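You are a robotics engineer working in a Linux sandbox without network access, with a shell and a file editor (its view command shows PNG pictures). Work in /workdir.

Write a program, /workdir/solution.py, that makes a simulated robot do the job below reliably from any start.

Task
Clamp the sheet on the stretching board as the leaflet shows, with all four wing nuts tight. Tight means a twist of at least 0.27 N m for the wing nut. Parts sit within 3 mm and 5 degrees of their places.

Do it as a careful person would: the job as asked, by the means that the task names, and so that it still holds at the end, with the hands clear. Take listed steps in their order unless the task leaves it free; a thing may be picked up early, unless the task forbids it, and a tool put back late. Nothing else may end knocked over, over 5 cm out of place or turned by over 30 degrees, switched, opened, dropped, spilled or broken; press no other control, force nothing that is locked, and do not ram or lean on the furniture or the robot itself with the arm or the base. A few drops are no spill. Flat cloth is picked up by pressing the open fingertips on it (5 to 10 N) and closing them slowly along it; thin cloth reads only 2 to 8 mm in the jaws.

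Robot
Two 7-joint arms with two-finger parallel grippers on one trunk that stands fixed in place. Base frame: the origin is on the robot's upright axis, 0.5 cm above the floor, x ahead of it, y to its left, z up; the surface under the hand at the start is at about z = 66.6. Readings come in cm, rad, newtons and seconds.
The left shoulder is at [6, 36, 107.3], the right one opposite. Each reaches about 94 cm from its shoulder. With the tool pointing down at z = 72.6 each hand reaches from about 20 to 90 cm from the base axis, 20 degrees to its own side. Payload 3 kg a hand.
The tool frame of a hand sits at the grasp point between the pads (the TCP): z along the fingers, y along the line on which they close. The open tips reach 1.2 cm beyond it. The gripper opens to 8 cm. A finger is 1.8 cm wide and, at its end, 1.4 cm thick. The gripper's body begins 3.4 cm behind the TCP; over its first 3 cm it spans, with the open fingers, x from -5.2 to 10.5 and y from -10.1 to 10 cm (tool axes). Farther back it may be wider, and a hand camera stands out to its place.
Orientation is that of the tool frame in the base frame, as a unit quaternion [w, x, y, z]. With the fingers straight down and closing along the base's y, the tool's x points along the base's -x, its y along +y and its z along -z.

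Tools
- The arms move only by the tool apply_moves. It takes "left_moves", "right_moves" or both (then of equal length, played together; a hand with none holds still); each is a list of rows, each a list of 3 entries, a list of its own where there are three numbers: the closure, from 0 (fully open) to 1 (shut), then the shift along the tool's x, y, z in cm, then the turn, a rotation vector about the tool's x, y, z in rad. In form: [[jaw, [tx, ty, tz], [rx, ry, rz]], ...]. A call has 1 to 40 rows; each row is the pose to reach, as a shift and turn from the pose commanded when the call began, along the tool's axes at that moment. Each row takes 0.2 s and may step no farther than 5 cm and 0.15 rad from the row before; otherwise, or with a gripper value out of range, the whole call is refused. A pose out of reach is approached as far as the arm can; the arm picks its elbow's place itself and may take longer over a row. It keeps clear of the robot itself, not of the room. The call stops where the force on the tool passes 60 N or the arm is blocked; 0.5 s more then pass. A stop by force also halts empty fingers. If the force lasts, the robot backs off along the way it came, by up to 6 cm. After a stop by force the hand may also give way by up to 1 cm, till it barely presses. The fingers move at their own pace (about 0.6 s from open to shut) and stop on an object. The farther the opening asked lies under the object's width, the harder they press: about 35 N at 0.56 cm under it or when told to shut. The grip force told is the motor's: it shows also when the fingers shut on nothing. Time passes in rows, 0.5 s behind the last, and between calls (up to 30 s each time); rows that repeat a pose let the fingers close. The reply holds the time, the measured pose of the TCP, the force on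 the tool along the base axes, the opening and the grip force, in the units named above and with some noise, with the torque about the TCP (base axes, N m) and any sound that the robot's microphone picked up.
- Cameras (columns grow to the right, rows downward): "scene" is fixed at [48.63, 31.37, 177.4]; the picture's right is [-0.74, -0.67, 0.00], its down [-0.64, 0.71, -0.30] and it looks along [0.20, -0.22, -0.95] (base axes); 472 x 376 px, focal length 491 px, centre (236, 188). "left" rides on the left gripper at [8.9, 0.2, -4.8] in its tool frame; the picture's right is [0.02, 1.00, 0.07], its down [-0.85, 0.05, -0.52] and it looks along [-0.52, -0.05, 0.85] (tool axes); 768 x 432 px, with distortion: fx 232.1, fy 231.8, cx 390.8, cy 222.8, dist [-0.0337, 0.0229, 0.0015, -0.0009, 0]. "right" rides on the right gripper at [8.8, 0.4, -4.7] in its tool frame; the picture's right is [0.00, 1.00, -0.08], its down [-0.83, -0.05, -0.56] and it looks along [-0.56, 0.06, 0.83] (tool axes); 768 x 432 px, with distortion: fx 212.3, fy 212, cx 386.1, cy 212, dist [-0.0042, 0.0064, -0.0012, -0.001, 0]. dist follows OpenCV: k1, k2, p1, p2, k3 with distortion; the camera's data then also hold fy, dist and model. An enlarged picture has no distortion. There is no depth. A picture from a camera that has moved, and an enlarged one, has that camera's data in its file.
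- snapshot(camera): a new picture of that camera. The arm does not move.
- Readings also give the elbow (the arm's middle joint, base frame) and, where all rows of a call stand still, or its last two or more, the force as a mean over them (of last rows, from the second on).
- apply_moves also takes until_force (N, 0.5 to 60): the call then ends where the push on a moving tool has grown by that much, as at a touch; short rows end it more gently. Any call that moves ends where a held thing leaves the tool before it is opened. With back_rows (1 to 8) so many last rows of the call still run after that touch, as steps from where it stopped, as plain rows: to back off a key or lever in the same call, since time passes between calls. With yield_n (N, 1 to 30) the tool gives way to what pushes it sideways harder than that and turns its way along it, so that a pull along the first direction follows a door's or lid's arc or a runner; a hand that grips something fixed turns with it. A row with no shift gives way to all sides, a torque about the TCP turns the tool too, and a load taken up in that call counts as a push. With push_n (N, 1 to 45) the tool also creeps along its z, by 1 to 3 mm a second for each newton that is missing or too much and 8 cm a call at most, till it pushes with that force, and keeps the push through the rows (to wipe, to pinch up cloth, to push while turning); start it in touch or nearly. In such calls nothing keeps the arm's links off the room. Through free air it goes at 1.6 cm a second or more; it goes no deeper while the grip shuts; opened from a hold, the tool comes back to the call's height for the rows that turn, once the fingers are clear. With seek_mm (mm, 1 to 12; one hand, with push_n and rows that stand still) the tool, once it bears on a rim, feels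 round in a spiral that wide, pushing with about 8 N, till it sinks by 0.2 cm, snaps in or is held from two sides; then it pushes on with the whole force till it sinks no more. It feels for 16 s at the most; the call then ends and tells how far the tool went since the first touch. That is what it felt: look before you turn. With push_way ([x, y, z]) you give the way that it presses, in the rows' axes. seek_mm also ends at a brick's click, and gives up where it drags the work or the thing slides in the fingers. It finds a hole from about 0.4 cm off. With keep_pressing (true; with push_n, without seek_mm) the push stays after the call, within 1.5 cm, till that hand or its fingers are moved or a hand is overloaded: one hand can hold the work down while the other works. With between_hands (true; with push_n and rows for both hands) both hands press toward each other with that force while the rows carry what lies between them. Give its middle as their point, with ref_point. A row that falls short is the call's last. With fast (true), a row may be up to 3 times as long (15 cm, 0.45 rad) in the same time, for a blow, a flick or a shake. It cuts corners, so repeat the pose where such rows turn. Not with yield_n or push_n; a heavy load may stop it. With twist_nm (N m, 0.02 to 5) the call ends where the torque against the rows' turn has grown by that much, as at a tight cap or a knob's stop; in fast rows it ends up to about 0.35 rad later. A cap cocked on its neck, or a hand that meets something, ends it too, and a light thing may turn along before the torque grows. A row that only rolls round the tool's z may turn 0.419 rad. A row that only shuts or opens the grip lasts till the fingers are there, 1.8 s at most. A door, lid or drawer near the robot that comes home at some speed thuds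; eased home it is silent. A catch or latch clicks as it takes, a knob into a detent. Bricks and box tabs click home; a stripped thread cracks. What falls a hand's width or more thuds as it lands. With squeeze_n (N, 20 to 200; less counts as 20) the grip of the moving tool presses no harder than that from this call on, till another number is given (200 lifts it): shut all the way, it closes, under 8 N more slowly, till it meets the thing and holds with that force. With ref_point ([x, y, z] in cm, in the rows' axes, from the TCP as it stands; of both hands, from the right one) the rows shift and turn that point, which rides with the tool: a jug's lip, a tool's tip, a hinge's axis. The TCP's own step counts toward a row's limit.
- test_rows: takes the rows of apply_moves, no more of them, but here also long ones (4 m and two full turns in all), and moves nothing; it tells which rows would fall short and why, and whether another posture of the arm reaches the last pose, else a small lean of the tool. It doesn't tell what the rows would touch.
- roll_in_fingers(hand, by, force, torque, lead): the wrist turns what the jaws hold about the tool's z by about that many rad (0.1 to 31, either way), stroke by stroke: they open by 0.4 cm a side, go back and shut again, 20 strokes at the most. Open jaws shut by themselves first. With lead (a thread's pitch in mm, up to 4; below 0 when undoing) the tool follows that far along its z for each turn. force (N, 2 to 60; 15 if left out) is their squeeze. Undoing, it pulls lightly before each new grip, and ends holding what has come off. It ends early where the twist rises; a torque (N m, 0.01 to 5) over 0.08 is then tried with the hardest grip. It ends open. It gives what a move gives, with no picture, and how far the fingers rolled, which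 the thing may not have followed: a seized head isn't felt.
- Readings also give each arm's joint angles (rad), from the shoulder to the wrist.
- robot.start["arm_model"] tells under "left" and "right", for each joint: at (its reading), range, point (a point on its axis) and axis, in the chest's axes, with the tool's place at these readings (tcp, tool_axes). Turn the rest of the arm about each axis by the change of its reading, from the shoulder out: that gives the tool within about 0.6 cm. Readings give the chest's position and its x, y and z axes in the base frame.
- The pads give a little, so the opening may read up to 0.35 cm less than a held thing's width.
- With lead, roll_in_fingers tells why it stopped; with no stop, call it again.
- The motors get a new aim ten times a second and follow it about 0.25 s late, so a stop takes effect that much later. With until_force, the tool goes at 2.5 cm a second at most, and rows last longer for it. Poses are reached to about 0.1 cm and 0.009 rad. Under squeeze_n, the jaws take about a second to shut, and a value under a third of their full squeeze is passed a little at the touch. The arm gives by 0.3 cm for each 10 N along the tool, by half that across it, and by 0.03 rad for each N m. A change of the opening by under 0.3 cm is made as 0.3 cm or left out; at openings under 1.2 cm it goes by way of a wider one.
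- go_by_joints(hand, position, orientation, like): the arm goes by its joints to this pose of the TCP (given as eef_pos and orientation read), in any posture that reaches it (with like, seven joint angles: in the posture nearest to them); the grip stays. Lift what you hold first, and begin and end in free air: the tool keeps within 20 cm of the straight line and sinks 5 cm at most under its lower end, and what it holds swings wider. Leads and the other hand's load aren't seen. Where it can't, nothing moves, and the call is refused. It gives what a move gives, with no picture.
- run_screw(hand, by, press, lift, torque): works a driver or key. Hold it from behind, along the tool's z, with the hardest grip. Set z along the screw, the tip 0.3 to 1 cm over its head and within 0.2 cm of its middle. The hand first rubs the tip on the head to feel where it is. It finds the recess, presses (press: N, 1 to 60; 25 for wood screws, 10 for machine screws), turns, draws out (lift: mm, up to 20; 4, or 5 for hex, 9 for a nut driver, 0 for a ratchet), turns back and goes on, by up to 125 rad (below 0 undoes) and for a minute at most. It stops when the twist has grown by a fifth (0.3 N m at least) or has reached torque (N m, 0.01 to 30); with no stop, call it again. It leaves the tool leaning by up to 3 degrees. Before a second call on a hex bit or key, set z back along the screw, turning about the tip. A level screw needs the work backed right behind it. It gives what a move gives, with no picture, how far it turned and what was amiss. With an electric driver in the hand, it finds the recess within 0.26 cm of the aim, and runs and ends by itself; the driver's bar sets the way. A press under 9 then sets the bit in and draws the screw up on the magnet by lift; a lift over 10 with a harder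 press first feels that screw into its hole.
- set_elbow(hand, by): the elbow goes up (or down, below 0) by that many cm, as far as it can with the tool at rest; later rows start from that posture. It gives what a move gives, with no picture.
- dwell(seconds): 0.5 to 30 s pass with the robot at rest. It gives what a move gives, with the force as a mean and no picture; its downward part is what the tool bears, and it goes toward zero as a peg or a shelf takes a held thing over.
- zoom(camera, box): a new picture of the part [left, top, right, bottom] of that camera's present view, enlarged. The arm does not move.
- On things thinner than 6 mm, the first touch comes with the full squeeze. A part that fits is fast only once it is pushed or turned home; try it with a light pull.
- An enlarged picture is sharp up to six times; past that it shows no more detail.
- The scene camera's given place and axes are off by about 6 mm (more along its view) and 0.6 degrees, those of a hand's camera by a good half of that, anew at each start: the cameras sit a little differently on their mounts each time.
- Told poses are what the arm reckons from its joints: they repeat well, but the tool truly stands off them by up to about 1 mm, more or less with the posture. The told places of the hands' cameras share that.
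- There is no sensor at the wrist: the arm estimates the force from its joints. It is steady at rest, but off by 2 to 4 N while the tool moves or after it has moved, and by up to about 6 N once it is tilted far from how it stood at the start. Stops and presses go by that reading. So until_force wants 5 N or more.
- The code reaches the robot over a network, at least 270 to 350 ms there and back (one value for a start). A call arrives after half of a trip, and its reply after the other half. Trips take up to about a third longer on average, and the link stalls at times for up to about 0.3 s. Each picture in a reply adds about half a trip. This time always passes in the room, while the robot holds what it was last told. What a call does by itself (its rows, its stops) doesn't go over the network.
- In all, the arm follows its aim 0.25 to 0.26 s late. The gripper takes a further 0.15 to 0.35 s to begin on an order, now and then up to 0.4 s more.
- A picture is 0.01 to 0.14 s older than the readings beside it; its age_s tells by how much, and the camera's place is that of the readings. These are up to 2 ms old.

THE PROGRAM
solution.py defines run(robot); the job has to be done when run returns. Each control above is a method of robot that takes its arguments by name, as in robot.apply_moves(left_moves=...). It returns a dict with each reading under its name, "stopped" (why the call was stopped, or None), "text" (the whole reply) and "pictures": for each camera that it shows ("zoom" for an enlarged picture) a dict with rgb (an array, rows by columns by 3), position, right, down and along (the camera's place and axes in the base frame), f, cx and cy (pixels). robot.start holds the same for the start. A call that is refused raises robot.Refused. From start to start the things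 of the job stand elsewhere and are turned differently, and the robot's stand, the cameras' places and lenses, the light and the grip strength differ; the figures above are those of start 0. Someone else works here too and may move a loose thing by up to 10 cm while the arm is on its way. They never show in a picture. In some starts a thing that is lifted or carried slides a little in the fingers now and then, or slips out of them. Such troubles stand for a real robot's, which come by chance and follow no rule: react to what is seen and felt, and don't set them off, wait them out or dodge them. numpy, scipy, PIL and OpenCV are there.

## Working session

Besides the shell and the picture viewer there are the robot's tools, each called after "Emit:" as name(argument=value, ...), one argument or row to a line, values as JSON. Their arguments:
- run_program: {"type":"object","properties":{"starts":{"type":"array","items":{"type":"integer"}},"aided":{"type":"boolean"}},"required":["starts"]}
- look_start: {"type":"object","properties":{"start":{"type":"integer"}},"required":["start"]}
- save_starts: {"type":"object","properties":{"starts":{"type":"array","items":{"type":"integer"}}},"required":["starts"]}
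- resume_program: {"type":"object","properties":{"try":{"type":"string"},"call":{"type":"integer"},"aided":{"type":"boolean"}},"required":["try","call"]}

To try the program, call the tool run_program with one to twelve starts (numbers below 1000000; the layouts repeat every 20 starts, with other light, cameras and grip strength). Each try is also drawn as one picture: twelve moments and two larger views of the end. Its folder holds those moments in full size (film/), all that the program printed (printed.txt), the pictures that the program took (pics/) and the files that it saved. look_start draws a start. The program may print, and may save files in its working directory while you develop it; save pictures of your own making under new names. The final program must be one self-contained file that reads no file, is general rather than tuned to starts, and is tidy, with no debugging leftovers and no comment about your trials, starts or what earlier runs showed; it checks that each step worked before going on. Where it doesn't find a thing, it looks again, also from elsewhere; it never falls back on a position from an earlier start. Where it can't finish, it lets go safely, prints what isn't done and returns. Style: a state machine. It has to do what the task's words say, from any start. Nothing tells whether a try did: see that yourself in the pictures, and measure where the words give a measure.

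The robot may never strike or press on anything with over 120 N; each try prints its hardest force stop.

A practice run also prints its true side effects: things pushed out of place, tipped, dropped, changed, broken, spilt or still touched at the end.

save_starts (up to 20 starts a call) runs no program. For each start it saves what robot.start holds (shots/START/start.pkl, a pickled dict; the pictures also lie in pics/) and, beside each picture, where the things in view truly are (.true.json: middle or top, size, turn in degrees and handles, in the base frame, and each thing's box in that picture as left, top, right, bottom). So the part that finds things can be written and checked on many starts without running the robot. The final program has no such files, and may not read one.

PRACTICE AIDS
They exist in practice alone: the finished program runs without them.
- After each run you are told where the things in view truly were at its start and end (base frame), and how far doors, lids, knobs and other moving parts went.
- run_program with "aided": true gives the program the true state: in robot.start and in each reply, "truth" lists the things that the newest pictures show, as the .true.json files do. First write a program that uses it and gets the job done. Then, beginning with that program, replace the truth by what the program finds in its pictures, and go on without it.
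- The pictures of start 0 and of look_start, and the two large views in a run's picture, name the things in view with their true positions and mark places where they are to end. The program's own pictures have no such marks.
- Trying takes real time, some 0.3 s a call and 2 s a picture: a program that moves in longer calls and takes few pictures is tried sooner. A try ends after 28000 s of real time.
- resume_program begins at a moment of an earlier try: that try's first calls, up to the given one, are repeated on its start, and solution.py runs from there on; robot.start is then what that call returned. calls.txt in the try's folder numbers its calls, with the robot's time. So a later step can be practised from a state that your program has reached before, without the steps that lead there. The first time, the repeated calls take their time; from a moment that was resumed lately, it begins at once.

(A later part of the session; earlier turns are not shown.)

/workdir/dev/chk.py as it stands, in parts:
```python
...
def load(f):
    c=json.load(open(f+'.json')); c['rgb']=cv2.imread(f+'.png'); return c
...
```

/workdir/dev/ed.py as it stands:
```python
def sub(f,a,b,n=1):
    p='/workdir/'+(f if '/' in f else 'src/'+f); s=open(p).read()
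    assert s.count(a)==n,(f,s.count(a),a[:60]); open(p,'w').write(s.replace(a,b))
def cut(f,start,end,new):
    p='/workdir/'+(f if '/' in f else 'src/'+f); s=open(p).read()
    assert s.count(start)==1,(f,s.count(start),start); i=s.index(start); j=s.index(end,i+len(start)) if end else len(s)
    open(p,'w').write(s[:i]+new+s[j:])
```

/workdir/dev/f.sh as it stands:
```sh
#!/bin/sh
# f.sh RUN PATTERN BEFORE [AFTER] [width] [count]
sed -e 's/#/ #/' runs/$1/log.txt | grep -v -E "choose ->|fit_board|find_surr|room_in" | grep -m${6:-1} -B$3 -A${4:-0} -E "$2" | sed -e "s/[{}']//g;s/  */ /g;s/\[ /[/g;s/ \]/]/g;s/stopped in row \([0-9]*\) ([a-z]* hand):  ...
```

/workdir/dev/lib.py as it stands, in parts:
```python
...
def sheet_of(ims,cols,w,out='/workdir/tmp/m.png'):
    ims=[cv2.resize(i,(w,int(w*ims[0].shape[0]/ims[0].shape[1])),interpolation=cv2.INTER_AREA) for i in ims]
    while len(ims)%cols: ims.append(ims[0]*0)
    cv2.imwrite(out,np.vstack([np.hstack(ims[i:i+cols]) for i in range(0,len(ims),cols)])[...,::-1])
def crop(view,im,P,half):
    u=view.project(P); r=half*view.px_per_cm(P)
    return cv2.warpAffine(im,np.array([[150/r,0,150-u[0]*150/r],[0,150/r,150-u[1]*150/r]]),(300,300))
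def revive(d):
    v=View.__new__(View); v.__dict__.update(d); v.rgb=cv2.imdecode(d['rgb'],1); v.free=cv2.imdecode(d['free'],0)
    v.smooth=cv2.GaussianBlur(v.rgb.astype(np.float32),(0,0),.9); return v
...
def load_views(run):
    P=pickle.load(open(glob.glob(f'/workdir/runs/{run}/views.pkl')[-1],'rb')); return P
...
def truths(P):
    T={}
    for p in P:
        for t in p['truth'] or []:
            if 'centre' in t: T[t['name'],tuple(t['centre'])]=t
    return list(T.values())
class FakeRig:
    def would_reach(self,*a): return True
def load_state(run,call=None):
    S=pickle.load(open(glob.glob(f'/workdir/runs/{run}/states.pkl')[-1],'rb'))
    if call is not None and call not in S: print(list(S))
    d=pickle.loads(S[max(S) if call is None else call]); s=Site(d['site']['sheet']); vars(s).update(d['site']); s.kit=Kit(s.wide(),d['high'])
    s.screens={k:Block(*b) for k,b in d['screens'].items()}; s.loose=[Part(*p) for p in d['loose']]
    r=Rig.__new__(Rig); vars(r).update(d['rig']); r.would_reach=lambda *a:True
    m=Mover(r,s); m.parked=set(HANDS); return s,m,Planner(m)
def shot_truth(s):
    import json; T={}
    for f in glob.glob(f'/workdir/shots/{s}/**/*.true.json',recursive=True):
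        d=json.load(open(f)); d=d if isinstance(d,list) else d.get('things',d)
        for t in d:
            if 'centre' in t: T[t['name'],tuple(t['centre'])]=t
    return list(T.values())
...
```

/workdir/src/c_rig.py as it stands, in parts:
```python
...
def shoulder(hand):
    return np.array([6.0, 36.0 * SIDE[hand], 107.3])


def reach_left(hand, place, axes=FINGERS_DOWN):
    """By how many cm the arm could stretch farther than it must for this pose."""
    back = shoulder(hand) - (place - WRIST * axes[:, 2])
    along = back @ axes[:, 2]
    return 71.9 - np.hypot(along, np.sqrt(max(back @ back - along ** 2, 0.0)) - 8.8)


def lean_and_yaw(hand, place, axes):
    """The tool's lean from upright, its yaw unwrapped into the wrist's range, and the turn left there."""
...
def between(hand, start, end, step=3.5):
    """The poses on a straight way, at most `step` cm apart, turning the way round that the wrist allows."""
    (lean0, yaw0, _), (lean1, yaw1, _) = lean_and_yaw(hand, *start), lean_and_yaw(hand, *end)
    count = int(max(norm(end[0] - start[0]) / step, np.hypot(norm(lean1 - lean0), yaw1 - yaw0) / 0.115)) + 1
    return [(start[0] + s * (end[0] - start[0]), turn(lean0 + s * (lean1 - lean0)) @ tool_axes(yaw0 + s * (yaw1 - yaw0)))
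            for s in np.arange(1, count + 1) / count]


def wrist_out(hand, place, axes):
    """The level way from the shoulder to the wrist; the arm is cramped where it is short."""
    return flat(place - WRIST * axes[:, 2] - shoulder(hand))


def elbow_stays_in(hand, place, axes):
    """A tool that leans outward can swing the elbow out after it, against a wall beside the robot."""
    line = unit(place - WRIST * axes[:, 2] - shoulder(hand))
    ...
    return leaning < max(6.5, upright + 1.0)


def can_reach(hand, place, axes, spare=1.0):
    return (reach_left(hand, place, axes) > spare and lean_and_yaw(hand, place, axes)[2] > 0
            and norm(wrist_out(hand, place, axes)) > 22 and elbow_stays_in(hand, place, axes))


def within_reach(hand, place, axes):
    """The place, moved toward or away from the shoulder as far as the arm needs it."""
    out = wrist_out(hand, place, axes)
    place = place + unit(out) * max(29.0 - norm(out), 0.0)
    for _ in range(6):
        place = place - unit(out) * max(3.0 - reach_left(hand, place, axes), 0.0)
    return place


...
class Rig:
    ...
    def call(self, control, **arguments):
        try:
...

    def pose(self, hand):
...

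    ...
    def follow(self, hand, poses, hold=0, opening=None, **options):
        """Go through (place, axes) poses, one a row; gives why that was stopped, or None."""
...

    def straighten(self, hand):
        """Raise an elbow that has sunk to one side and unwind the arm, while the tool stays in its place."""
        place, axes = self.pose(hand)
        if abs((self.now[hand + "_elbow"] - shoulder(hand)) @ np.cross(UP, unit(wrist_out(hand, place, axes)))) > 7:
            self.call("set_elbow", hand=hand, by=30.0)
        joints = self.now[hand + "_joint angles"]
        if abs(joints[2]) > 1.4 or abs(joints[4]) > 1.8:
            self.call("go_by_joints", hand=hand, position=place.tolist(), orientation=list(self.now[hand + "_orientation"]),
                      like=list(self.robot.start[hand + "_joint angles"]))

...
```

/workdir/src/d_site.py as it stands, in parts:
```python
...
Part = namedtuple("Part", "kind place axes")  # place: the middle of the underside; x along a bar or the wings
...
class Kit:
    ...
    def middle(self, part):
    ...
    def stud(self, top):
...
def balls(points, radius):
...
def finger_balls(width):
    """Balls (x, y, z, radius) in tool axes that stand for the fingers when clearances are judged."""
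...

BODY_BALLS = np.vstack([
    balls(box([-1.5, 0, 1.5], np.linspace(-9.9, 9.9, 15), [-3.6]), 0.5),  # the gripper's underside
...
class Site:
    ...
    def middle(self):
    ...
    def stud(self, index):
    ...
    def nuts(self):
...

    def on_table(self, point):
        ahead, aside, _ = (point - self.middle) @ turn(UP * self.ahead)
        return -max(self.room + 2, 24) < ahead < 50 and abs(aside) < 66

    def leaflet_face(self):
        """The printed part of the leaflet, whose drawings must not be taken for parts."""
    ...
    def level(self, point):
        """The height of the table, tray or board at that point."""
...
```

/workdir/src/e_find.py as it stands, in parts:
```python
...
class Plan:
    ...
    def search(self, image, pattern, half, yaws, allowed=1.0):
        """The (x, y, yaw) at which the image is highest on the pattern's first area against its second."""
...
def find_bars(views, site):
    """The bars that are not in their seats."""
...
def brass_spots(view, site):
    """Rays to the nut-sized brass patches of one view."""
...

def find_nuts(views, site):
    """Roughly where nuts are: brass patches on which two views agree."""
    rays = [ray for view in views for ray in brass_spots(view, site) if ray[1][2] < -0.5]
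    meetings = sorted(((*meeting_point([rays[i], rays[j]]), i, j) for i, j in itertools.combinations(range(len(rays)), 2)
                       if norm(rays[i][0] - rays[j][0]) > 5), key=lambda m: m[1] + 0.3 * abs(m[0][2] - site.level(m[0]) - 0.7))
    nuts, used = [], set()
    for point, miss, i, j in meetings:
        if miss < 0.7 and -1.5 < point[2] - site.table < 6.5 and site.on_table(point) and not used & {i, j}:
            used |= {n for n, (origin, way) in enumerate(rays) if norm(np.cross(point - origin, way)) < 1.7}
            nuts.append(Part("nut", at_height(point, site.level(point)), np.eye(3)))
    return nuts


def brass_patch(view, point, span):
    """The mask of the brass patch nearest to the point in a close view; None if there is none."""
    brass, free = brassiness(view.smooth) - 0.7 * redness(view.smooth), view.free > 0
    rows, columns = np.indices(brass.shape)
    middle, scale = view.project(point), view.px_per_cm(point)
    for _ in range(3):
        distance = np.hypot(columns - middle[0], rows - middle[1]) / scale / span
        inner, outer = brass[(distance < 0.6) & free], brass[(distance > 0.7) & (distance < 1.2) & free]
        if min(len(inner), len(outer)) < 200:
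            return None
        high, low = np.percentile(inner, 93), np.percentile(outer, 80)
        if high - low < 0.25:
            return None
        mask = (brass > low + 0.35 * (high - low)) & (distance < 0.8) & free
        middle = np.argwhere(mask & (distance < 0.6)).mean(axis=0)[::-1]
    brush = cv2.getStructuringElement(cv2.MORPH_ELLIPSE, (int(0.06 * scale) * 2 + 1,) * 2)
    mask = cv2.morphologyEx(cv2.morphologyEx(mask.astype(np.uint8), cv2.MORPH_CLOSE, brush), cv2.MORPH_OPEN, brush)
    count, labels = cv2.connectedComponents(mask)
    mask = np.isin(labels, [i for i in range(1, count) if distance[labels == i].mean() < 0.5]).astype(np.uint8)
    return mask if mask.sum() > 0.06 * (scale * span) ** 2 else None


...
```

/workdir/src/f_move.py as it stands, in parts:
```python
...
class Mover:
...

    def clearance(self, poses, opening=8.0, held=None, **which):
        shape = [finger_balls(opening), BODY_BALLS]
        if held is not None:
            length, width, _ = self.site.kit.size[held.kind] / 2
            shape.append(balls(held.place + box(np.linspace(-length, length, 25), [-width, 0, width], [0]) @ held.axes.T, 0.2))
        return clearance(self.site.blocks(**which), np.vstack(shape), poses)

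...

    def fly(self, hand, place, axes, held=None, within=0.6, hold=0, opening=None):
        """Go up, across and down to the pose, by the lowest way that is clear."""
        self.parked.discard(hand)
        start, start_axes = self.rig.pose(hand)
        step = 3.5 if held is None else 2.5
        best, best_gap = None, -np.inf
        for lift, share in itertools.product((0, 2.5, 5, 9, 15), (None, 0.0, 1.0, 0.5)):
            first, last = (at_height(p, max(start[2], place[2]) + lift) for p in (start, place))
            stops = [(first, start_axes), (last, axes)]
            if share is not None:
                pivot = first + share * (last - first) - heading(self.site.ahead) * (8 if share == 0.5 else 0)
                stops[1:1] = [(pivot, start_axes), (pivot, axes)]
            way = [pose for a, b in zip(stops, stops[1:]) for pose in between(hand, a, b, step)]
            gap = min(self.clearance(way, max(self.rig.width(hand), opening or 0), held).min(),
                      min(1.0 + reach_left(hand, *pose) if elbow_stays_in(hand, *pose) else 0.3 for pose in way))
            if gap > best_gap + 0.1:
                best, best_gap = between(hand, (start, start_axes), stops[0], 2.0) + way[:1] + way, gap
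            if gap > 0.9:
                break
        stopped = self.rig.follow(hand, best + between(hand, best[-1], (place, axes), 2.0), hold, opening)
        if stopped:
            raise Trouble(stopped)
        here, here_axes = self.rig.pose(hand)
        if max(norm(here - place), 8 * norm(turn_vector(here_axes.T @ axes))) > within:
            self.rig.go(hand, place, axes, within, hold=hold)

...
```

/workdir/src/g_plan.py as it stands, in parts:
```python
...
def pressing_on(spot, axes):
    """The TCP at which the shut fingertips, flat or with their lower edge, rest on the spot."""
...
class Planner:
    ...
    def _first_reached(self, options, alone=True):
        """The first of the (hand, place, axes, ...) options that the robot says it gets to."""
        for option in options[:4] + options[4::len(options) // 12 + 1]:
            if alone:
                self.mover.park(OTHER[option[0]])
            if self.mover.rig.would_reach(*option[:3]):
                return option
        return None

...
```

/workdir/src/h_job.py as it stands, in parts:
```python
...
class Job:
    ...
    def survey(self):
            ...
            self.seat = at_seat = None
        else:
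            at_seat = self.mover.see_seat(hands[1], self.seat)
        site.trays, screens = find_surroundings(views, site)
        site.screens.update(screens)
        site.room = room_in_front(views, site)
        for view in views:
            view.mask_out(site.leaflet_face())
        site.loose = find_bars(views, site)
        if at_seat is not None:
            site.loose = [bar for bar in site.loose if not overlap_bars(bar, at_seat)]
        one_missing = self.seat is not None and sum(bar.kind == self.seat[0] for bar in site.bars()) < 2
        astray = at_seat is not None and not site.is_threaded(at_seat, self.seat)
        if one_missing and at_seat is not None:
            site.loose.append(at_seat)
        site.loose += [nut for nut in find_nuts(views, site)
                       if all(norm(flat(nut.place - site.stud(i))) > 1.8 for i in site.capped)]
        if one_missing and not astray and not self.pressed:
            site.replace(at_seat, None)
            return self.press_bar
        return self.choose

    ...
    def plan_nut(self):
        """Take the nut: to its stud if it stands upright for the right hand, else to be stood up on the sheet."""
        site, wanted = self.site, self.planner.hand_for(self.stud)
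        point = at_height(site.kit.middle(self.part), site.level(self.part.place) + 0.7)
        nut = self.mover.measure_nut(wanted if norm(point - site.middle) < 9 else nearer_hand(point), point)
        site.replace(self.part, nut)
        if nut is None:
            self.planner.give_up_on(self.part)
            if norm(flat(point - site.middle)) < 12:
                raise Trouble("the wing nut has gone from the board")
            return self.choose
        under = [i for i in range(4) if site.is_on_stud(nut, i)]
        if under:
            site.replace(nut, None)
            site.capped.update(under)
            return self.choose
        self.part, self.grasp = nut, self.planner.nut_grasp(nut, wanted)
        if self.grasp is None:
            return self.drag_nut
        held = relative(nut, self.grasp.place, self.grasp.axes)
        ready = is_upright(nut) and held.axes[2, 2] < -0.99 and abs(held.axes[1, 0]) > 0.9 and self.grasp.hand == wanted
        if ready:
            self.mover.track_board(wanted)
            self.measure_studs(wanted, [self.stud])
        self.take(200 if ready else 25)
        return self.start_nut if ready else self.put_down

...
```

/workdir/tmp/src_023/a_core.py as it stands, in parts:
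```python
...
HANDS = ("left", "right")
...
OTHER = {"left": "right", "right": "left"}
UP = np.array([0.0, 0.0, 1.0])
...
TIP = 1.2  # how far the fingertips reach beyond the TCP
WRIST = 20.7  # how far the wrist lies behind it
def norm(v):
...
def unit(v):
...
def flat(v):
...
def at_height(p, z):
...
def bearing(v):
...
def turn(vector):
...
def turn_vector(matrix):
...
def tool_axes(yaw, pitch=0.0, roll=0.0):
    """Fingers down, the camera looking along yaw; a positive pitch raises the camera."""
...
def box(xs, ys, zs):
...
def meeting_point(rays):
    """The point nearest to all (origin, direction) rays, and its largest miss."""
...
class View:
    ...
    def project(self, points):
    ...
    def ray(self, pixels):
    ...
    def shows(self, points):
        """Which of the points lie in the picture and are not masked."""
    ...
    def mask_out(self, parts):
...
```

View /workdir/tmp/m.png

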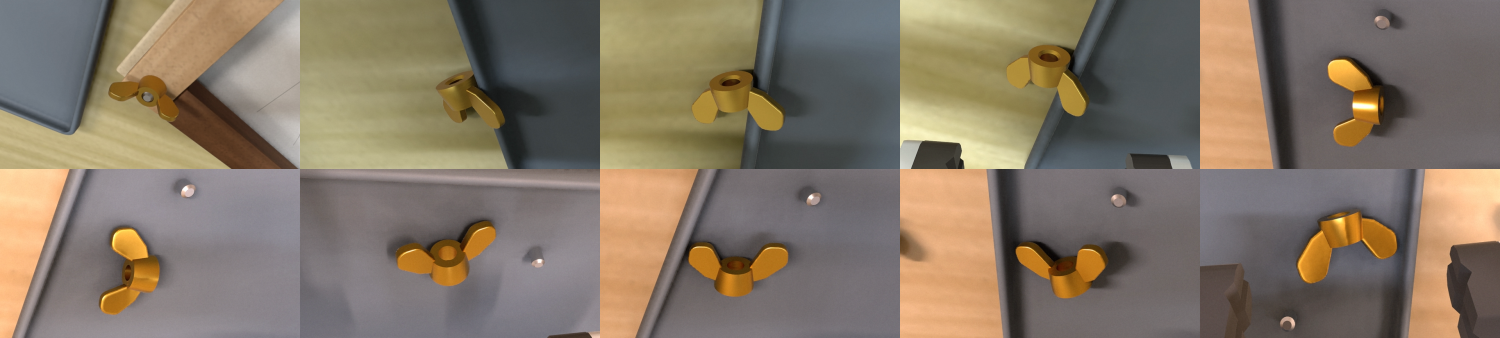

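```bash
cd /workdir && cat > tmp/t5.py <<'E'
exec(open('dev/lib.py').read())
s,m,pl=load_state('024_start173')
print([s.stud(i) for i in range(4)],s.seated,[(p.kind,p.place) for p in s.loose if p.kind!='nut'])
import re
log=open('runs/024_start173/log.txt').read()
calls=[int(x) for x in re.findall(r'#(\d+)\s+TEXT.*other arm',log)][:5]
for c,h,p,ax,q,e,rows,clk in pickle.load(open('runs/024_start173/arm.pkl','rb')):
    if calls[0]-6<=c<=calls[-1]: print(c,h,p,'yaw %.2f pitch %.2f'%(bearing(-ax[:,0]),np.arcsin(ax[2,0])),e,np.round(rows[-1][1],1))
s,m,pl=load_state('024_start165')
nut=np.array([96.3,36.1,80.8])
for pitch in (.6,.8,.9,1.0,1.1):
    print(pitch,max((round(reach_left('left',pressing_on(nut,tool_axes(y,pitch)),tool_axes(y,pitch)),2),round(y,2),round(lean_and_yaw('left',nut,tool_axes(y,pitch))[2],2)) for y in np.arange(0,6.3,.1)))
print(WRIST)
E
python3 tmp/t5.py; grep -h -E "TEXT" runs/024_*/log.txt | sed 's/.*TEXT//;s/[0-9.]\+/N/g' | sort | uniq -c | sort -rn | head -12 | cut -c1-200
```

```text
[array([29.257, 29.46 , 95.994]), array([47.026, 34.725, 95.994]), array([54.409,  9.805, 95.994]), array([36.641,  4.541, 95.994])] {('long', 1, 2), ('short', 0, 1), ('short', 2, 3)} [('long', array([48.306, -9.539, 91.569]))]
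183 right [ 43.9   19.71 111.63] yaw 0.29 pitch 0.30 [22.8, -17.6, 128.4] [ 5.9 63.7  6. ]
185 right [39.29 10.56 99.84] yaw 1.86 pitch -0.05 [14.9, -27.01, 137.41] [ 3.2 -7.5 13.3]
187 right [30.76  7.95 99.92] yaw 1.86 pitch -0.06 [8.48, -29.89, 139.29] [ 0.1  9.  -0.1]
189 right [25.05 26.55 99.86] yaw 1.86 pitch -0.05 [16.21, -19.19, 133.39] [-26.    0.1   1.5]
190 right [25.08 26.53 99.88] yaw 1.86 pitch -0.05 [16.19, -19.29, 133.41] [-6.6 -0.1  0.3]
191 right [25.07 26.53 99.88] yaw 1.86 pitch -0.05 [16.2, -19.21, 133.39] [-6.6 -0.1  0.3]
192 right [25.08 26.53 99.88] yaw 1.86 pitch -0.05 [16.2, -19.21, 133.39] [-6.6 -0.1  0.3]
193 right [25.08 26.53 99.88] yaw 1.86 pitch -0.05 [16.2, -19.21, 133.39] [0. 0. 0.]
194 right [ 25.07  26.55 101.21] yaw 1.86 pitch -0.05 [15.89, -19.61, 133.7] [-0.1 -0.  -1.9]
0.6 (np.float64(-0.67), np.float64(3.1), 0.46)
0.8 (np.float64(0.77), np.float64(3.2), 0.56)
0.9 (np.float64(1.05), np.float64(3.2), 0.56)
1.0 (np.float64(1.15), np.float64(3.4), 0.76)
1.1 (np.float64(1.25), np.float64(3.5), 0.86)
20.7
     60  right hand out of reach, approached as far as the arm can: row N (row N: the arm would meet the other arm; short by N cm and N rad)
      2  left hand out of reach, approached as far as the arm can: row N (row N: the arm is stretched; short by N cm and N rad)
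      1  the left tool went since the first touch: [N, N, -N]
      1  right hand out of reach, approached as far as the arm can: row N (row N: the arm is stretched; short by N cm and N rad)
```

```bash
cd /workdir && cat > tmp/t5.py <<'E'
exec(open('dev/lib.py').read())
import os
def best(P):
    return max(reach_left(h,pressing_on(P,tool_axes(y,.8)),tool_axes(y,.8)) for y in np.arange(0,6.3,.2) for h in HANDS)
def rep(name,T):
    tr=[t for t in T if 'tray' in t['name']]; out=[]
    for t in T:
        if t['name'].endswith('nut'):
            P=np.array(t['centre']); b=best(P+.6*UP)
            intray=any(np.all(np.abs(((P-x['centre'])@turn(UP*np.radians(x['yaw'])))[:2])<np.array(x['size'][:2])/2) for x in tr)
            if b<9: out.append((int(name)%20,name,t['centre'],round(float(b),1),'tray' if intray else 'table'))
    return out
out=sum([rep(s,shot_truth(s)) for s in os.listdir('shots')],[])
out+=sum([rep(f.split('/')[-2][-3:],truths(pickle.load(open(f,'rb'))[:30])) for f in glob.glob('runs/02[1234]*/views.pkl')],[])
for o in sorted(out): print(o)
E
python3 tmp/t5.py
```

```text
(0, '0', [83.0, 46.7, 67.2], 8.1, 'table')
(0, '120', [83.0, 46.7, 67.2], 8.1, 'table')
(0, '140', [83.0, 46.7, 67.2], 8.1, 'table')
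(0, '160', [83.0, 46.7, 67.2], 8.1, 'table')
(0, '20', [83.0, 46.8, 67.2], 8.0, 'table')
(5, '1005', [92.4, 16.6, 79.6], 2.3, 'table')
(5, '1005', [96.3, 36.1, 80.2], 0.8, 'table')
(5, '125', [92.5, 16.8, 79.7], 2.3, 'table')
(5, '125', [96.3, 36.1, 80.2], 0.8, 'tray')
(5, '145', [93.0, 16.7, 79.7], 1.8, 'table')
(5, '145', [96.2, 35.9, 80.2], 0.9, 'tray')
(5, '145', [96.3, 36.1, 80.2], 0.8, 'tray')
(5, '165', [92.5, 16.8, 79.7], 2.3, 'table')
(5, '165', [96.2, 35.9, 80.2], 0.9, 'tray')
(5, '165', [96.3, 36.1, 80.2], 0.8, 'tray')
(5, '25', [92.6, 16.6, 79.6], 2.1, 'table')
(5, '25', [96.3, 36.1, 80.2], 0.8, 'table')
(5, '45', [92.4, 16.7, 79.6], 2.3, 'table')
(5, '45', [96.3, 36.1, 80.2], 0.8, 'table')
(5, '5', [93.1, 16.8, 79.7], 1.7, 'table')
(5, '5', [96.3, 36.1, 80.2], 0.8, 'tray')
(19, '139', [88.5, 31.7, 65.6], 3.0, 'table')
(19, '159', [88.5, 31.7, 65.6], 3.0, 'table')
(19, '179', [88.5, 31.7, 65.6], 3.0, 'table')
(19, '19', [88.5, 31.7, 65.6], 3.0, 'table')
```

```bash
cd /workdir && sh dev/f.sh 024_start165 "no way" 30 0 200 1 | grep -v straighten | cut -c1-150 | awk '!/test/ || NR%4==0'; sed -n 1,75p src/a_core.py
```

```text
 677.5 #296 test [row 8 (row 8: the arm is stretched; short by 1.9 cm and 4.433 rad; another posture of the arm reaches the last pose)]
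 677.5 #299 nut_grasp -> grasp left [91.66 16.64 80.41] yaw 3.06 pitch 0.60 open 4.7 cost 3.71 
 690.2 #302 fit in take shift [-0.03 -0.01 -0.04] turn [-0. -0. -0.01] sup [0.85] TRUE [92.5, 16.8, 79.7] y63.0 t85
 695.1 #304 l uf 7 [91.71, 16.69, 81.67] yaw -3.22 F [0.4, 2.0, 2.3] Mz 0.08 w 4.72 STOP11
 696.8 #305 l uf 7 [91.72, 16.7, 81.68] yaw -3.22 F [0.9, 1.7, 2.0] Mz 0.01 w 4.72 STOP4
 696.8 #305 touch take 1.52
 696.8 #305 !! plan_nut a finger came down on something
 700.0 #307 recover -> survey 
 737.1 #326 survey -> choose 
 737.1 #326 loose [(nut, [72.5, -14.7, 78.9]), (nut, [92.5, 16.9, 78.9]), (nut, [96.6, 36.0, 79.5]), (nut, [65.5, -29.5, 79.5]), (nut, [68.3, 33.6, 78
 759.8 #335 measure_nut -> None TRUE [96.2, 35.9, 80.2] y-110.0 t90
 759.8 #335 plan_nut -> choose 
 766.9 #339 measure_nut -> nut[97.21 35.48 80.17] x[-0.34 -0.9 -0.28] z[-0.93 0.36 -0.] TRUE [96.2, 35.9, 80.2] y-110.0 t90
 766.9 #341 test [row 8 (row 8: the arm is stretched; short by 1.6 cm and 4.224 rad; another posture of the arm reaches the last pose)]
 766.9 #345 test [row 8 (row 8: the arm is stretched; short by 1.5 cm and 4.259 rad; another posture of the arm reaches the last pose)]
 766.9 #347 nut_grasp -> None 
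 766.9 #347 plan_nut -> drag_nut 
 766.9 #347 !! nut_drag there is no way to get at a wing nut

import itertools
from collections import namedtuple

import cv2
import numpy as np
from scipy.optimize import least_squares
from scipy.spatial.transform import Rotation

# ------------------------------------------------------------------ geometry

HANDS = ("left", "right")
SIDE = {"left": 1, "right": -1}
OTHER = {"left": "right", "right": "left"}
UP = np.array([0.0, 0.0, 1.0])
STILL = np.zeros(3)
FINGERS_DOWN = np.diag([-1.0, 1.0, -1.0])
TIP = 1.2  # how far the fingertips reach beyond the TCP
WRIST = 20.7  # how far the wrist lies behind it


def norm(v):
    return float(np.linalg.norm(v))


def unit(v):
    return np.asarray(v, float) / max(norm(v), 1e-9)


def flat(v):
    return np.array([v[0], v[1], 0.0])


def at_height(p, z):
    return np.array([p[0], p[1], z], float)


def heading(angle):
    return np.array([np.cos(angle), np.sin(angle), 0.0])


def bearing(v):
    return float(np.arctan2(v[1], v[0]))


def wrap(angle, period=2 * np.pi):
    return (angle + period / 2) % period - period / 2


def turn(vector):
    return cv2.Rodrigues(np.asarray(vector, float))[0]


def turn_vector(matrix):
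    return Rotation.from_matrix(matrix).as_rotvec()


def tool_axes(yaw, pitch=0.0, roll=0.0):
    """Fingers down, the camera looking along yaw; a positive pitch raises the camera."""
    return turn(UP * yaw) @ FINGERS_DOWN @ turn([roll, pitch, 0.0])


def box(xs, ys, zs):
    return np.array(list(itertools.product(xs, ys, zs)), float)


def ring(radius, z, count=24):
    a = np.arange(count) * 2 * np.pi / count
    return np.column_stack([radius * np.cos(a), radius * np.sin(a), np.full(count, z)])


def placed(parts, origin, axes):
    return [origin + part @ axes.T for part in parts]


def meeting_point(rays):
```

```bash
cd /workdir && mkdir -p tmp/src_024 && cp src/*.py tmp/src_024/ && cat dev/ed.py && cat > tmp/e.py <<'E'
exec(open('dev/ed.py').read())
sub('c_rig','''            and norm(wrist_out(hand, place, axes)) > 22 and elbow_stays_in(hand, place, axes))''',
'''            and norm(wrist_out(hand, place, axes)) > 22 and norm(flat(place - shoulder(OTHER[hand]))) > 25
            and elbow_stays_in(hand, place, axes))''')
sub('c_rig','''    """The place, moved toward or away from the shoulder as far as the arm needs it."""
''','''    """The place, moved toward or away from the shoulders as far as the arm needs it."""
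    away = flat(place - shoulder(OTHER[hand]))
    place = place + unit(away) * max(26.0 - norm(away), 0.0)
''')
cut('c_rig','    def would_reach','    def straighten','''    def would_follow(self, hand, poses):
        """Ask the robot whether the arm gets through these poses from where it is."""
        start, start_axes = self.pose(hand)
        rows = [[self.jaw[hand], (start_axes.T @ (place - start)).tolist(), turn_vector(start_axes.T @ axes).tolist()]
                for place, axes in poses[::-3][::-1]]
        return f"{hand} hand would fall short" not in self.call("test_rows", **{hand + "_moves": rows})

''')
sub('d_site','''BODY_BALLS = np.vstack([''','''def sweep_balls(width):
    """The room that the fingertips pass through as they close."""
    return balls(box(np.linspace(-0.9, 0.9, 5), np.arange(-width / 2, width / 2, 0.4), [TIP]), 0.0)


BODY_BALLS = np.vstack([''')
sub('f_move','''held=None, **which):
        shape = [finger_balls(opening), BODY_BALLS]''','''held=None, closing=False, **which):
        shape = [finger_balls(opening), BODY_BALLS] + [sweep_balls(opening) for _ in range(closing)]''')
cut('f_move','    def fly(','        start, start_axes = self.rig.pose(hand)','''    def way(self, hand, place, axes, held=None, opening=None):
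        """The poses that lead up, across and down to the given one, by the lowest way that is clear."""
''')
sub('f_move','''        stopped = self.rig.follow(hand, best + between(hand, best[-1], (place, axes), 2.0), hold, opening)
''','''        return best + between(hand, best[-1], (place, axes), 2.0)

    def fly(self, hand, place, axes, held=None, within=0.6, hold=0, opening=None):
        self.parked.discard(hand)
        stopped = self.rig.follow(hand, self.way(hand, place, axes, held, opening), hold, opening)
''')
sub('g_plan','''self.mover.rig.would_reach(*option[:3])''','''self.mover.rig.would_follow(option[0], self.mover.way(*option[:3]))''')
E
python3 tmp/e.py; sed -i 's/r.would_reach=lambda \*a:True/r.would_follow=lambda *a:True; r.pose=lambda h:(np.array([50.,20*SIDE[h],100]),FINGERS_DOWN); r.width=lambda h:8./' dev/lib.py
cat > tmp/t5.py <<'E'
exec(open('dev/lib.py').read())
import re
for run in ('024_start162','024_start170'):
    P=load_views(run); log=open(f'runs/{run}/log.txt').read()
    for l in log.split('\n'):
        if 'loose [' in l or 'no loose' in l or 'measure_nut -> None' in l: print(l[:220])
    print([t['centre'] for t in truths(P[-30:]) if t['name'].endswith('nut')])
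E
python3 tmp/t5.py | sed "s/'//g"
```

```text
def sub(f,a,b,n=1):
    p='/workdir/'+(f if '/' in f else 'src/'+f); s=open(p).read()
    assert s.count(a)==n,(f,s.count(a),a[:60]); open(p,'w').write(s.replace(a,b))
def cut(f,start,end,new):
    p='/workdir/'+(f if '/' in f else 'src/'+f); s=open(p).read()
    assert s.count(start)==1,(f,s.count(start),start); i=s.index(start); j=s.index(end,i+len(start)) if end else len(s)
    open(p,'w').write(s[:i]+new+s[j:])
 112.8 #52    loose [(short, [59.2, -17.1, 80.7]), (short, [43.9, 43.6, 80.9]), (long, [48.1, 40.4, 80.9]), (long, [57.0, -9.1, 81.0]), (nut, [66.5, -32.2, 80.2]), (nut, [53.3, 55.9, 80.8]), (nut, [39.4, 56
1282.3 #548   !! choose no loose wing nut is in sight
1320.2 #567    loose [] table 80.19
1320.2 #567   !! choose no loose wing nut is in sight
1358.7 #586    loose [(nut, [51.5, -35.5, 80.2])] table 80.19
[[58.0, 28.5, 84.7], [69.0, 12.0, 84.7], [51.6, -36.0, 80.9], [45.9, -3.5, 84.7], [51.9, 13.0, 83.1], [34.9, 13.1, 87.2], [58.1, 28.6, 84.7], [69.1, 12.0, 84.7], [34.9, 13.2, 84.7], [45.9, -3.3, 84.7]]
 114.2 #52    loose [(short, [60.8, 49.9, 74.6]), (short, [61.9, -7.3, 74.5]), (long, [64.1, -1.6, 74.6]), (long, [56.9, 40.7, 74.7]), (nut, [67.5, 38.5, 73.9]), (nut, [72.7, -19.6, 73.9]), (nut, [61.7, -11
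 233.4 #109    loose [(short, [60.8, 49.8, 74.6]), (long, [64.1, -1.6, 74.7]), (long, [56.9, 40.7, 74.7]), (nut, [67.4, 38.5, 73.9]), (nut, [72.8, -19.6, 73.9]), (nut, [46.8, 53.1, 74.5]), (nut, [84.6, -47.
 499.9 #232    loose [(long, [56.9, 40.7, 74.7]), (long, [56.7, 10.0, 76.9]), (nut, [67.4, 38.5, 73.9]), (nut, [61.6, -11.6, 74.5]), (nut, [72.8, -19.6, 73.9]), (nut, [46.9, 53.0, 74.5]), (nut, [84.1, -47.2
 963.3 #439    loose [(nut, [72.8, -19.6, 73.9]), (nut, [84.7, -48.0, 73.9]), (nut, [63.2, 29.4, 73.9])] table 73.94
 986.8 #448    measure_nut -> None TRUE [63.6, 29.2, 78.5] y-8.0 t83
1024.2 #467    loose [(nut, [72.9, -19.7, 73.9]), (nut, [68.8, 54.7, 74.5]), (nut, [84.4, -47.5, 73.9]), (nut, [63.0, 29.3, 73.9])] table 73.94
1047.6 #476    measure_nut -> None TRUE [63.6, 29.2, 78.5] y-8.0 t83
1084.5 #495    loose [(nut, [73.0, -19.6, 73.9]), (nut, [68.8, 54.7, 74.5]), (nut, [84.5, -47.6, 73.9]), (nut, [63.0, 28.4, 75.9])] table 73.94
1665.4 #720    measure_nut -> None TRUE [61.7, 32.2, 78.3] y-12.0 t84
1702.1 #739    loose [(nut, [84.5, -47.7, 73.9]), (nut, [61.6, 31.8, 73.9])] table 73.94
1725.7 #748    measure_nut -> None TRUE [61.7, 32.2, 78.3] y-12.0 t84
1746.2 #757    measure_nut -> None TRUE [68.6, 7.1, 78.4] y-85.0 t0
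1746.2 #757   !! choose no loose wing nut is in sight
1788.5 #778    loose [(nut, [84.3, -47.5, 73.9]), (nut, [61.3, 33.2, 73.9]), (nut, [61.4, 32.3, 73.9])] table 73.94
1804.2 #786    measure_nut -> None TRUE [61.7, 32.2, 78.3] y-12.0 t84
1817.0 #794    measure_nut -> None TRUE [61.7, 32.2, 78.3] y-12.0 t84
1838.5 #803    measure_nut -> None TRUE [68.6, 7.1, 78.4] y-85.0 t0
1838.5 #803   !! choose no loose wing nut is in sight
1882.5 #825    loose [(nut, [84.8, -48.1, 73.9]), (nut, [61.3, 32.4, 73.9])] table 73.94
1898.3 #833    measure_nut -> None TRUE [61.7, 32.2, 78.3] y-12.0 t84
1919.6 #842    measure_nut -> None TRUE [68.6, 7.1, 78.4] y-85.0 t0
1919.6 #842   !! choose no loose wing nut is in sight
[[61.7, 32.2, 78.3], [73.1, 24.1, 78.4], [68.6, 7.1, 78.4], [44.8, 13.4, 78.4]]Traceback (most recent call last):
  File "/workdir/tmp/e.py", line 2, in <module>
    sub('c_rig','''            and norm(wrist_out(hand, place, axes)) > 22 and elbow_stays_in(hand, place, axes))''',
    ~~~^^^^^^^^^^^^^^^^^^^^^^^^^^^^^^^^^^^^^^^^^^^^^^^^^^^^^^^^^^^^^^^^^^^^^^^^^^^^^^^^^^^^^^^^^^^^^^^^^^^^^^^^^^^^^^
    '''            and norm(wrist_out(hand, place, axes)) > 22 and norm(flat(place - shoulder(OTHER[hand]))) > 25
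    ^^^^^^^^^^^^^^^^^^^^^^^^^^^^^^^^^^^^^^^^^^^^^^^^^^^^^^^^^^^^^^^^^^^^^^^^^^^^^^^^^^^^^^^^^^^^^^^^^^^^^^^^^^^^^
                and elbow_stays_in(hand, place, axes))''')
                ^^^^^^^^^^^^^^^^^^^^^^^^^^^^^^^^^^^^^^^^^^
  File "<string>", line 2, in sub
FileNotFoundError: [Errno 2] No such file or directory: '/workdir/src/c_rig'
```

```bash
cd /workdir && sed -i "s#else 'src/'+f)#else 'src/'+f.removesuffix('.py')+'.py')#" dev/ed.py && python3 tmp/e.py && cat > tmp/t5.py <<'E'
exec(open('dev/lib.py').read())
P=load_views('024_start162'); s,m,pl=load_state('024_start162',567)
N=np.array([51.6,-36.0,80.9]); ims=[]
for p in P:
    if 'survey_views' in p['by'] and p['camera']=='right':
        v=revive(p['view']); 
        rays=brass_spots(v,s)
        print(p['call'],v.shows(N),[round(norm(np.cross(N-o,w)),1) for o,w in rays], [t['centre'] for t in p['truth'] if t['name'].endswith('nut') and t['centre'][1]<-20])
        if p['call']>540: ims.append(crop(v,v.rgb,N,9))
sheet_of(ims,8,180)
E
python3 tmp/t5.py
```

```text
35 True [13.6] [[51.6, -36.0, 80.9], [66.4, -32.0, 80.9]]
37 True [15.1] [[51.6, -36.0, 80.9], [66.4, -32.0, 80.9]]
39 True [0.1, 14.4] [[51.6, -36.0, 80.9], [66.4, -32.0, 80.9]]
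41 True [15.2] [[51.6, -36.0, 80.9], [66.4, -32.0, 80.9]]
550 True [0.2] [[51.6, -36.0, 80.9]]
552 True [] [[51.6, -36.0, 80.9]]
554 True [0.2] [[51.6, -36.0, 80.9]]
556 True [] [[51.6, -36.0, 80.9]]
578 True [0.5] [[51.6, -36.0, 80.9]]
580 True [] [[51.6, -36.0, 80.9]]
582 True [0.1] [[51.6, -36.0, 80.9]]
584 True [] [[51.6, -36.0, 80.9]]
```

View /workdir/tmp/m.png

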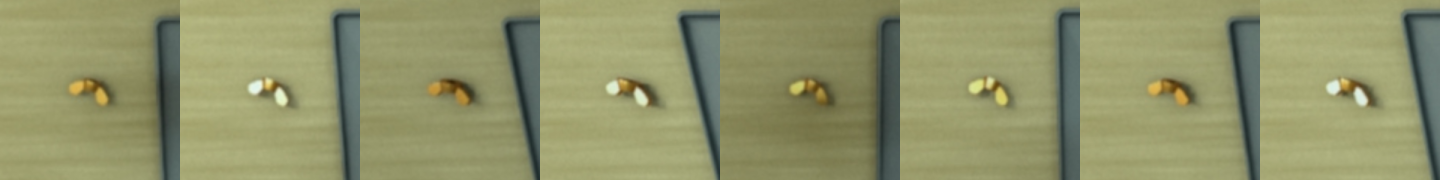

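```bash
cd /workdir && grep -h room_in runs/024_start162/log.txt; cat > tmp/e.py <<'E'
exec(open('dev/ed.py').read())
cut('e_find','def find_nuts','def brass_patch','''def find_nuts(views, site, keen):
    """Roughly where loose nuts are: brass patches on which two views agree; if keen, also those of a single view."""
    rays = [ray for view in views for ray in brass_spots(view, site) if ray[1][2] < -0.5]
    meetings = sorted(((*meeting_point([rays[i], rays[j]]), i, j) for i, j in itertools.combinations(range(len(rays)), 2)
                       if norm(rays[i][0] - rays[j][0]) > 5), key=lambda m: m[1] + 0.3 * abs(m[0][2] - site.level(m[0]) - 0.7))
    if keen:
        meetings += [(origin + way * (site.table + 1 - origin[2]) / way[2], 0.0, i, i) for i, (origin, way) in enumerate(rays)]
    points, used = [], set()
    for point, miss, i, j in meetings:
        if miss < 0.7 and -1.5 < point[2] - site.table < 6.5 and site.on_table(point, 12.0 * keen) and not used & {i, j}:
            used |= {n for n, (origin, way) in enumerate(rays) if norm(np.cross(point - origin, way)) < 1.7}
            perched = point[2] > site.level(point) + 2.0
            points.append(point - 0.7 * UP if perched else at_height(point, site.level(point)))
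    return [Part("nut", point, np.eye(3)) for point in points if all(norm(flat(point - site.stud(i))) > 1.8 for i in site.capped)]


''')
sub('d_site','''    def on_table(self, point):
        ahead, aside, _ = (point - self.middle) @ turn(UP * self.ahead)
        return -max(self.room + 2, 24) < ahead < 50 and abs(aside) < 66''','''    def on_table(self, point, margin=0.0):
        ahead, aside, _ = (point - self.middle) @ turn(UP * self.ahead)
        return -max(self.room + 2, 24) - margin < ahead < 50 and abs(aside) < 66 + margin''')
sub('h_job','''        site.loose = find_bars(views, site)
''','''        keen = self.surveys > 1 and not site.nuts()
        site.loose = find_bars(views, site)
''')
sub('h_job','''        site.loose += [nut for nut in find_nuts(views, site)
                       if all(norm(flat(nut.place - site.stud(i))) > 1.8 for i in site.capped)]
''','''        site.loose += find_nuts(views, site, keen)
''')
sub('h_job','''        point = at_height(site.kit.middle(self.part), site.level(self.part.place) + 0.7)
''','''        point = site.kit.middle(self.part)
''')
E
python3 tmp/e.py; cat > tmp/t5.py <<'E'
exec(open('dev/lib.py').read())
for f in sorted(glob.glob('runs/024*')):
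    run=f.split('/')[1]; P=load_views(run); S=sorted(pickle.load(open(f+'/states.pkl','rb')))
    V=[p for p in P if 'survey_views' in p['by']]
    for k in sorted({0,len(V)//8-1}):
        G=V[8*k:8*k+8]; c=[c for c in S if c>G[-1]['call']]
        if not c: continue
        s,m,pl=load_state(run,c[0]); views=[revive(p['view']) for p in G]
        for v in views: v.mask_out(s.leaflet_face())
        T=[np.array(t['centre']) for t in truths(G) if t['name'].endswith('nut')]; T=[t for t in T if all(norm(flat(t-s.stud(i)))>1.8 for i in s.capped)]
        r=[]
        for keen in (False,True):
            N=find_nuts(views,s,keen)
            r.append((sum(not any(norm(s.kit.middle(n)-t)<2 for n in N) for t in T),[np.round(n.place-UP*s.table).astype(int).tolist() for n in N if not any(norm(s.kit.middle(n)-t)<2 for t in T)]))
        print(run[-3:],k,len(T),r)
E
python3 tmp/t5.py
```

```text
 112.8 #52    room_in_front -> 24.55 
1320.2 #567    room_in_front -> 25.05 
1358.7 #586    room_in_front -> 25.55 
160 0 4 [(0, [[74, -63, 0]]), (0, [[74, -63, 0]])]
160 3 2 [(0, [[74, -63, 0]]), (0, [[74, -63, 0]])]
162 0 4 [(1, []), (0, [])]
162 2 1 [(0, []), (0, [])]
164 0 4 [(0, [[56, -55, 0], [77, -53, 2]]), (0, [[56, -55, 0], [77, -53, 2], [71, -54, 0], [60, -55, 0], [63, -55, 0], [83, -53, 0], [89, -53, 0], [52, 55, 0], [66, 55, 0], [72, 26, 0]])]
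165 0 4 [(0, [[82, 32, 0], [83, 30, 0], [93, 20, 0], [73, 40, 1]]), (0, [[82, 32, 0], [83, 30, 0], [93, 20, 0], [73, 40, 1], [36, -57, 0], [97, 19, 0], [90, 24, 0], [58, 28, 0], [64, 29, 0], [71, 38, 0], [75, 50, 0], [58, 23, 0], [62, 26, 0], [67, 31, 0], [75, 45, 0], [57, 17, 0], [56, 13, 0], [84, 28, 0]])]
165 11 2 [(0, []), (0, [[73, 42, 4], [59, 31, 0], [64, 28, 0], [65, 33, 0], [58, 26, 0], [63, 27, 0], [68, 34, 0], [75, 48, 0], [58, 21, 0], [57, 16, 0], [73, 38, 0], [36, -58, 0]])]
166 0 4 [(0, []), (0, [[56, -63, 0]])]
166 1 4 [(0, []), (0, [[55, -63, 0]])]
170 0 4 [(0, [[84, -47, 1]]), (0, [[84, -47, 1]])]
170 8 1 [(0, [[85, -48, 0]]), (0, [[85, -48, 0]])]
171 0 4 [(0, []), (0, [[28, -17, 0], [30, -2, 0], [30, 30, 0]])]
171 1 4 [(0, []), (0, [[29, 31, 0], [27, -15, 0], [30, -1, 0]])]
173 0 4 [(0, []), (0, [])]
173 8 4 [(0, []), (0, [[67, -54, 0]])]
175 0 4 [(0, []), (0, [[56, -62, 0]])]
175 3 4 [(0, []), (0, [[56, -62, 0]])]
176 0 4 [(0, [[79, -42, 5]]), (0, [[66, -59, 5], [79, -42, 5], [59, -47, 0], [71, -46, 0], [75, -45, 0], [66, -46, 0]])]
177 0 4 [(0, []), (0, [[59, -69, 0]])]
177 1 3 [(0, []), (0, [[59, -70, 0]])]
179 0 4 [(0, []), (0, [[17, -2, 0], [20, -52, 0], [20, 4, 0], [28, 7, 0], [34, 5, 0], [25, 9, 0], [26, -49, 0], [22, -47, 0]])]
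179 3 1 [(0, []), (0, [[51, 45, 0], [19, -1, 0], [23, -48, 0], [16, -47, 0], [41, 24, 0]])]
```

```bash
cd /workdir && cat > tmp/t5.py <<'E'
exec(open('dev/lib.py').read())
ims=[]
for run,N in (('170',(84,-47)),('164',(77,-53)),('176',(79,-42)),('160',(74,-63)),('165',(73,40)),('179',(26,-49))):
    P=load_views('024_start'+run); N=np.r_[N,P[-1]['sheet'][2]-1]
    V=[revive(p['view']) for p in [p for p in P if 'survey_views' in p['by']][:8]]
    v=min(V,key=lambda v:norm(v.place-N)); im=v.rgb.copy(); cv2.circle(im,tuple(v.project(N).astype(int)),18,(255,0,0),1); ims.append(im)
sheet_of(ims,3,520)
E
python3 tmp/t5.py
```

```text
(no output)
```

View /workdir/tmp/m.png

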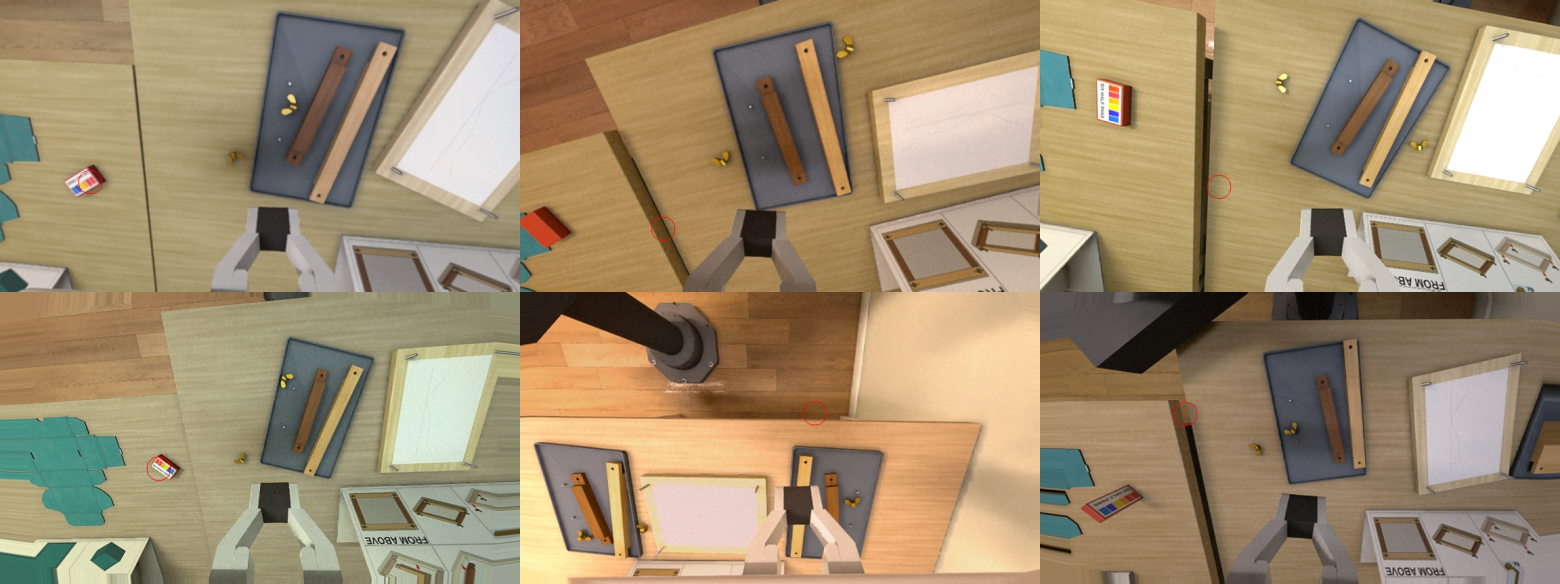

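```bash
cd /workdir && cat > dev/grips.py <<'E'
import re,glob,sys
for f in sorted(glob.glob(f'/workdir/runs/{sys.argv[1]}/log.txt')):
    L=open(f).read().split('\n'); out=[]
    for i,l in enumerate(L):
        m=re.search(r'nut_grasp -> (None|grasp.*pitch (\S+) open (\S+) cost (\S+))',l)
        if not m: continue
        if m[1]=='None': out.append('drag'); continue
        w=None; res=''
        for k in L[i+1:i+60]:
            if 'nut_grasp' in k: break
            if w is None and 'squeeze_n' in k: w=re.search(r' w (\S+)',k)[1]
            if '!!' in k: res='!'; break
            if 'start_nut -> turn' in k: res='ON'; break
            if 'start_nut -> put' in k: res='back'; break
        out.append(res+'|' if res=='ON' else f"{m[4]}/{w}{res}")
    print(f.split('/')[-2][-4:],' '.join(out))
E
python3 dev/grips.py '024_*'
```

```text
t160 1.00/3.16 ON| 2.22/3.04 0.68/3.08 ON| 0.56/3.18 ON| 1.26/3.18 0.93/3.04 ON|
t162 1.55/3.78 0.65/3.76 ON| 1.33/3.86 0.65/3.78 ON| 3.11/1.34 0.50/3.76 ON| 0.79/3.87 ON|
t164 1.15/3.67 ON| 0.65/3.67 ON| 2.55/3.23 0.54/3.55 ON| 1.85/3.65 0.54/3.5 ON|
t165 3.71/None! drag 0.93/3.53 ON| 0.63/3.53 ON| drag drag drag drag drag drag drag drag drag drag drag 2.92/1.51 0.48/3.53 ON| drag
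t166 0.80/3.33 ON| 0.65/3.33 ON| 2.92/2.08 0.81/3.2 ON| 2.49/0.96 0.49/3.2 ON|
t170 0.81/3.3 ON| 2.80/1.83! 0.55/3.28 ON| 1.99/3.42 0.56/3.3 ON|
t171 2.46/None! 0.89/3.64 ON| 1.39/3.67 0.61/3.59 ON| 3.25/3.51 0.56/3.59 ON| 0.66/3.64 ON|
t173 
t175 1.04/2.07! 1.74/0.45! ON| 1.21/3.27 1.17/3.17 0.51/3.17 ON| 0.78/3.27 ON| 0.70/3.28 ON|
t176 2.48/1.61 0.55/3.08 ON| 0.92/3.08 ON| 0.61/3.18 ON| 0.95/3.18 ON|
t177 2.48/1.85 0.59/3.25 ON| 2.79/None! 0.99/3.38 ON| 1.21/3.4 0.57/3.27 ON| 0.71/3.4 ON|
t179 0.69/3.32! 0.57/3.34 ON| 2.57/0.97 0.47/3.32! 1.12/3.43 0.53/3.32 ON| 1.22/3.44 0.67/3.34 ON| 2.73/3.4 0.49/3.32! ON|
```

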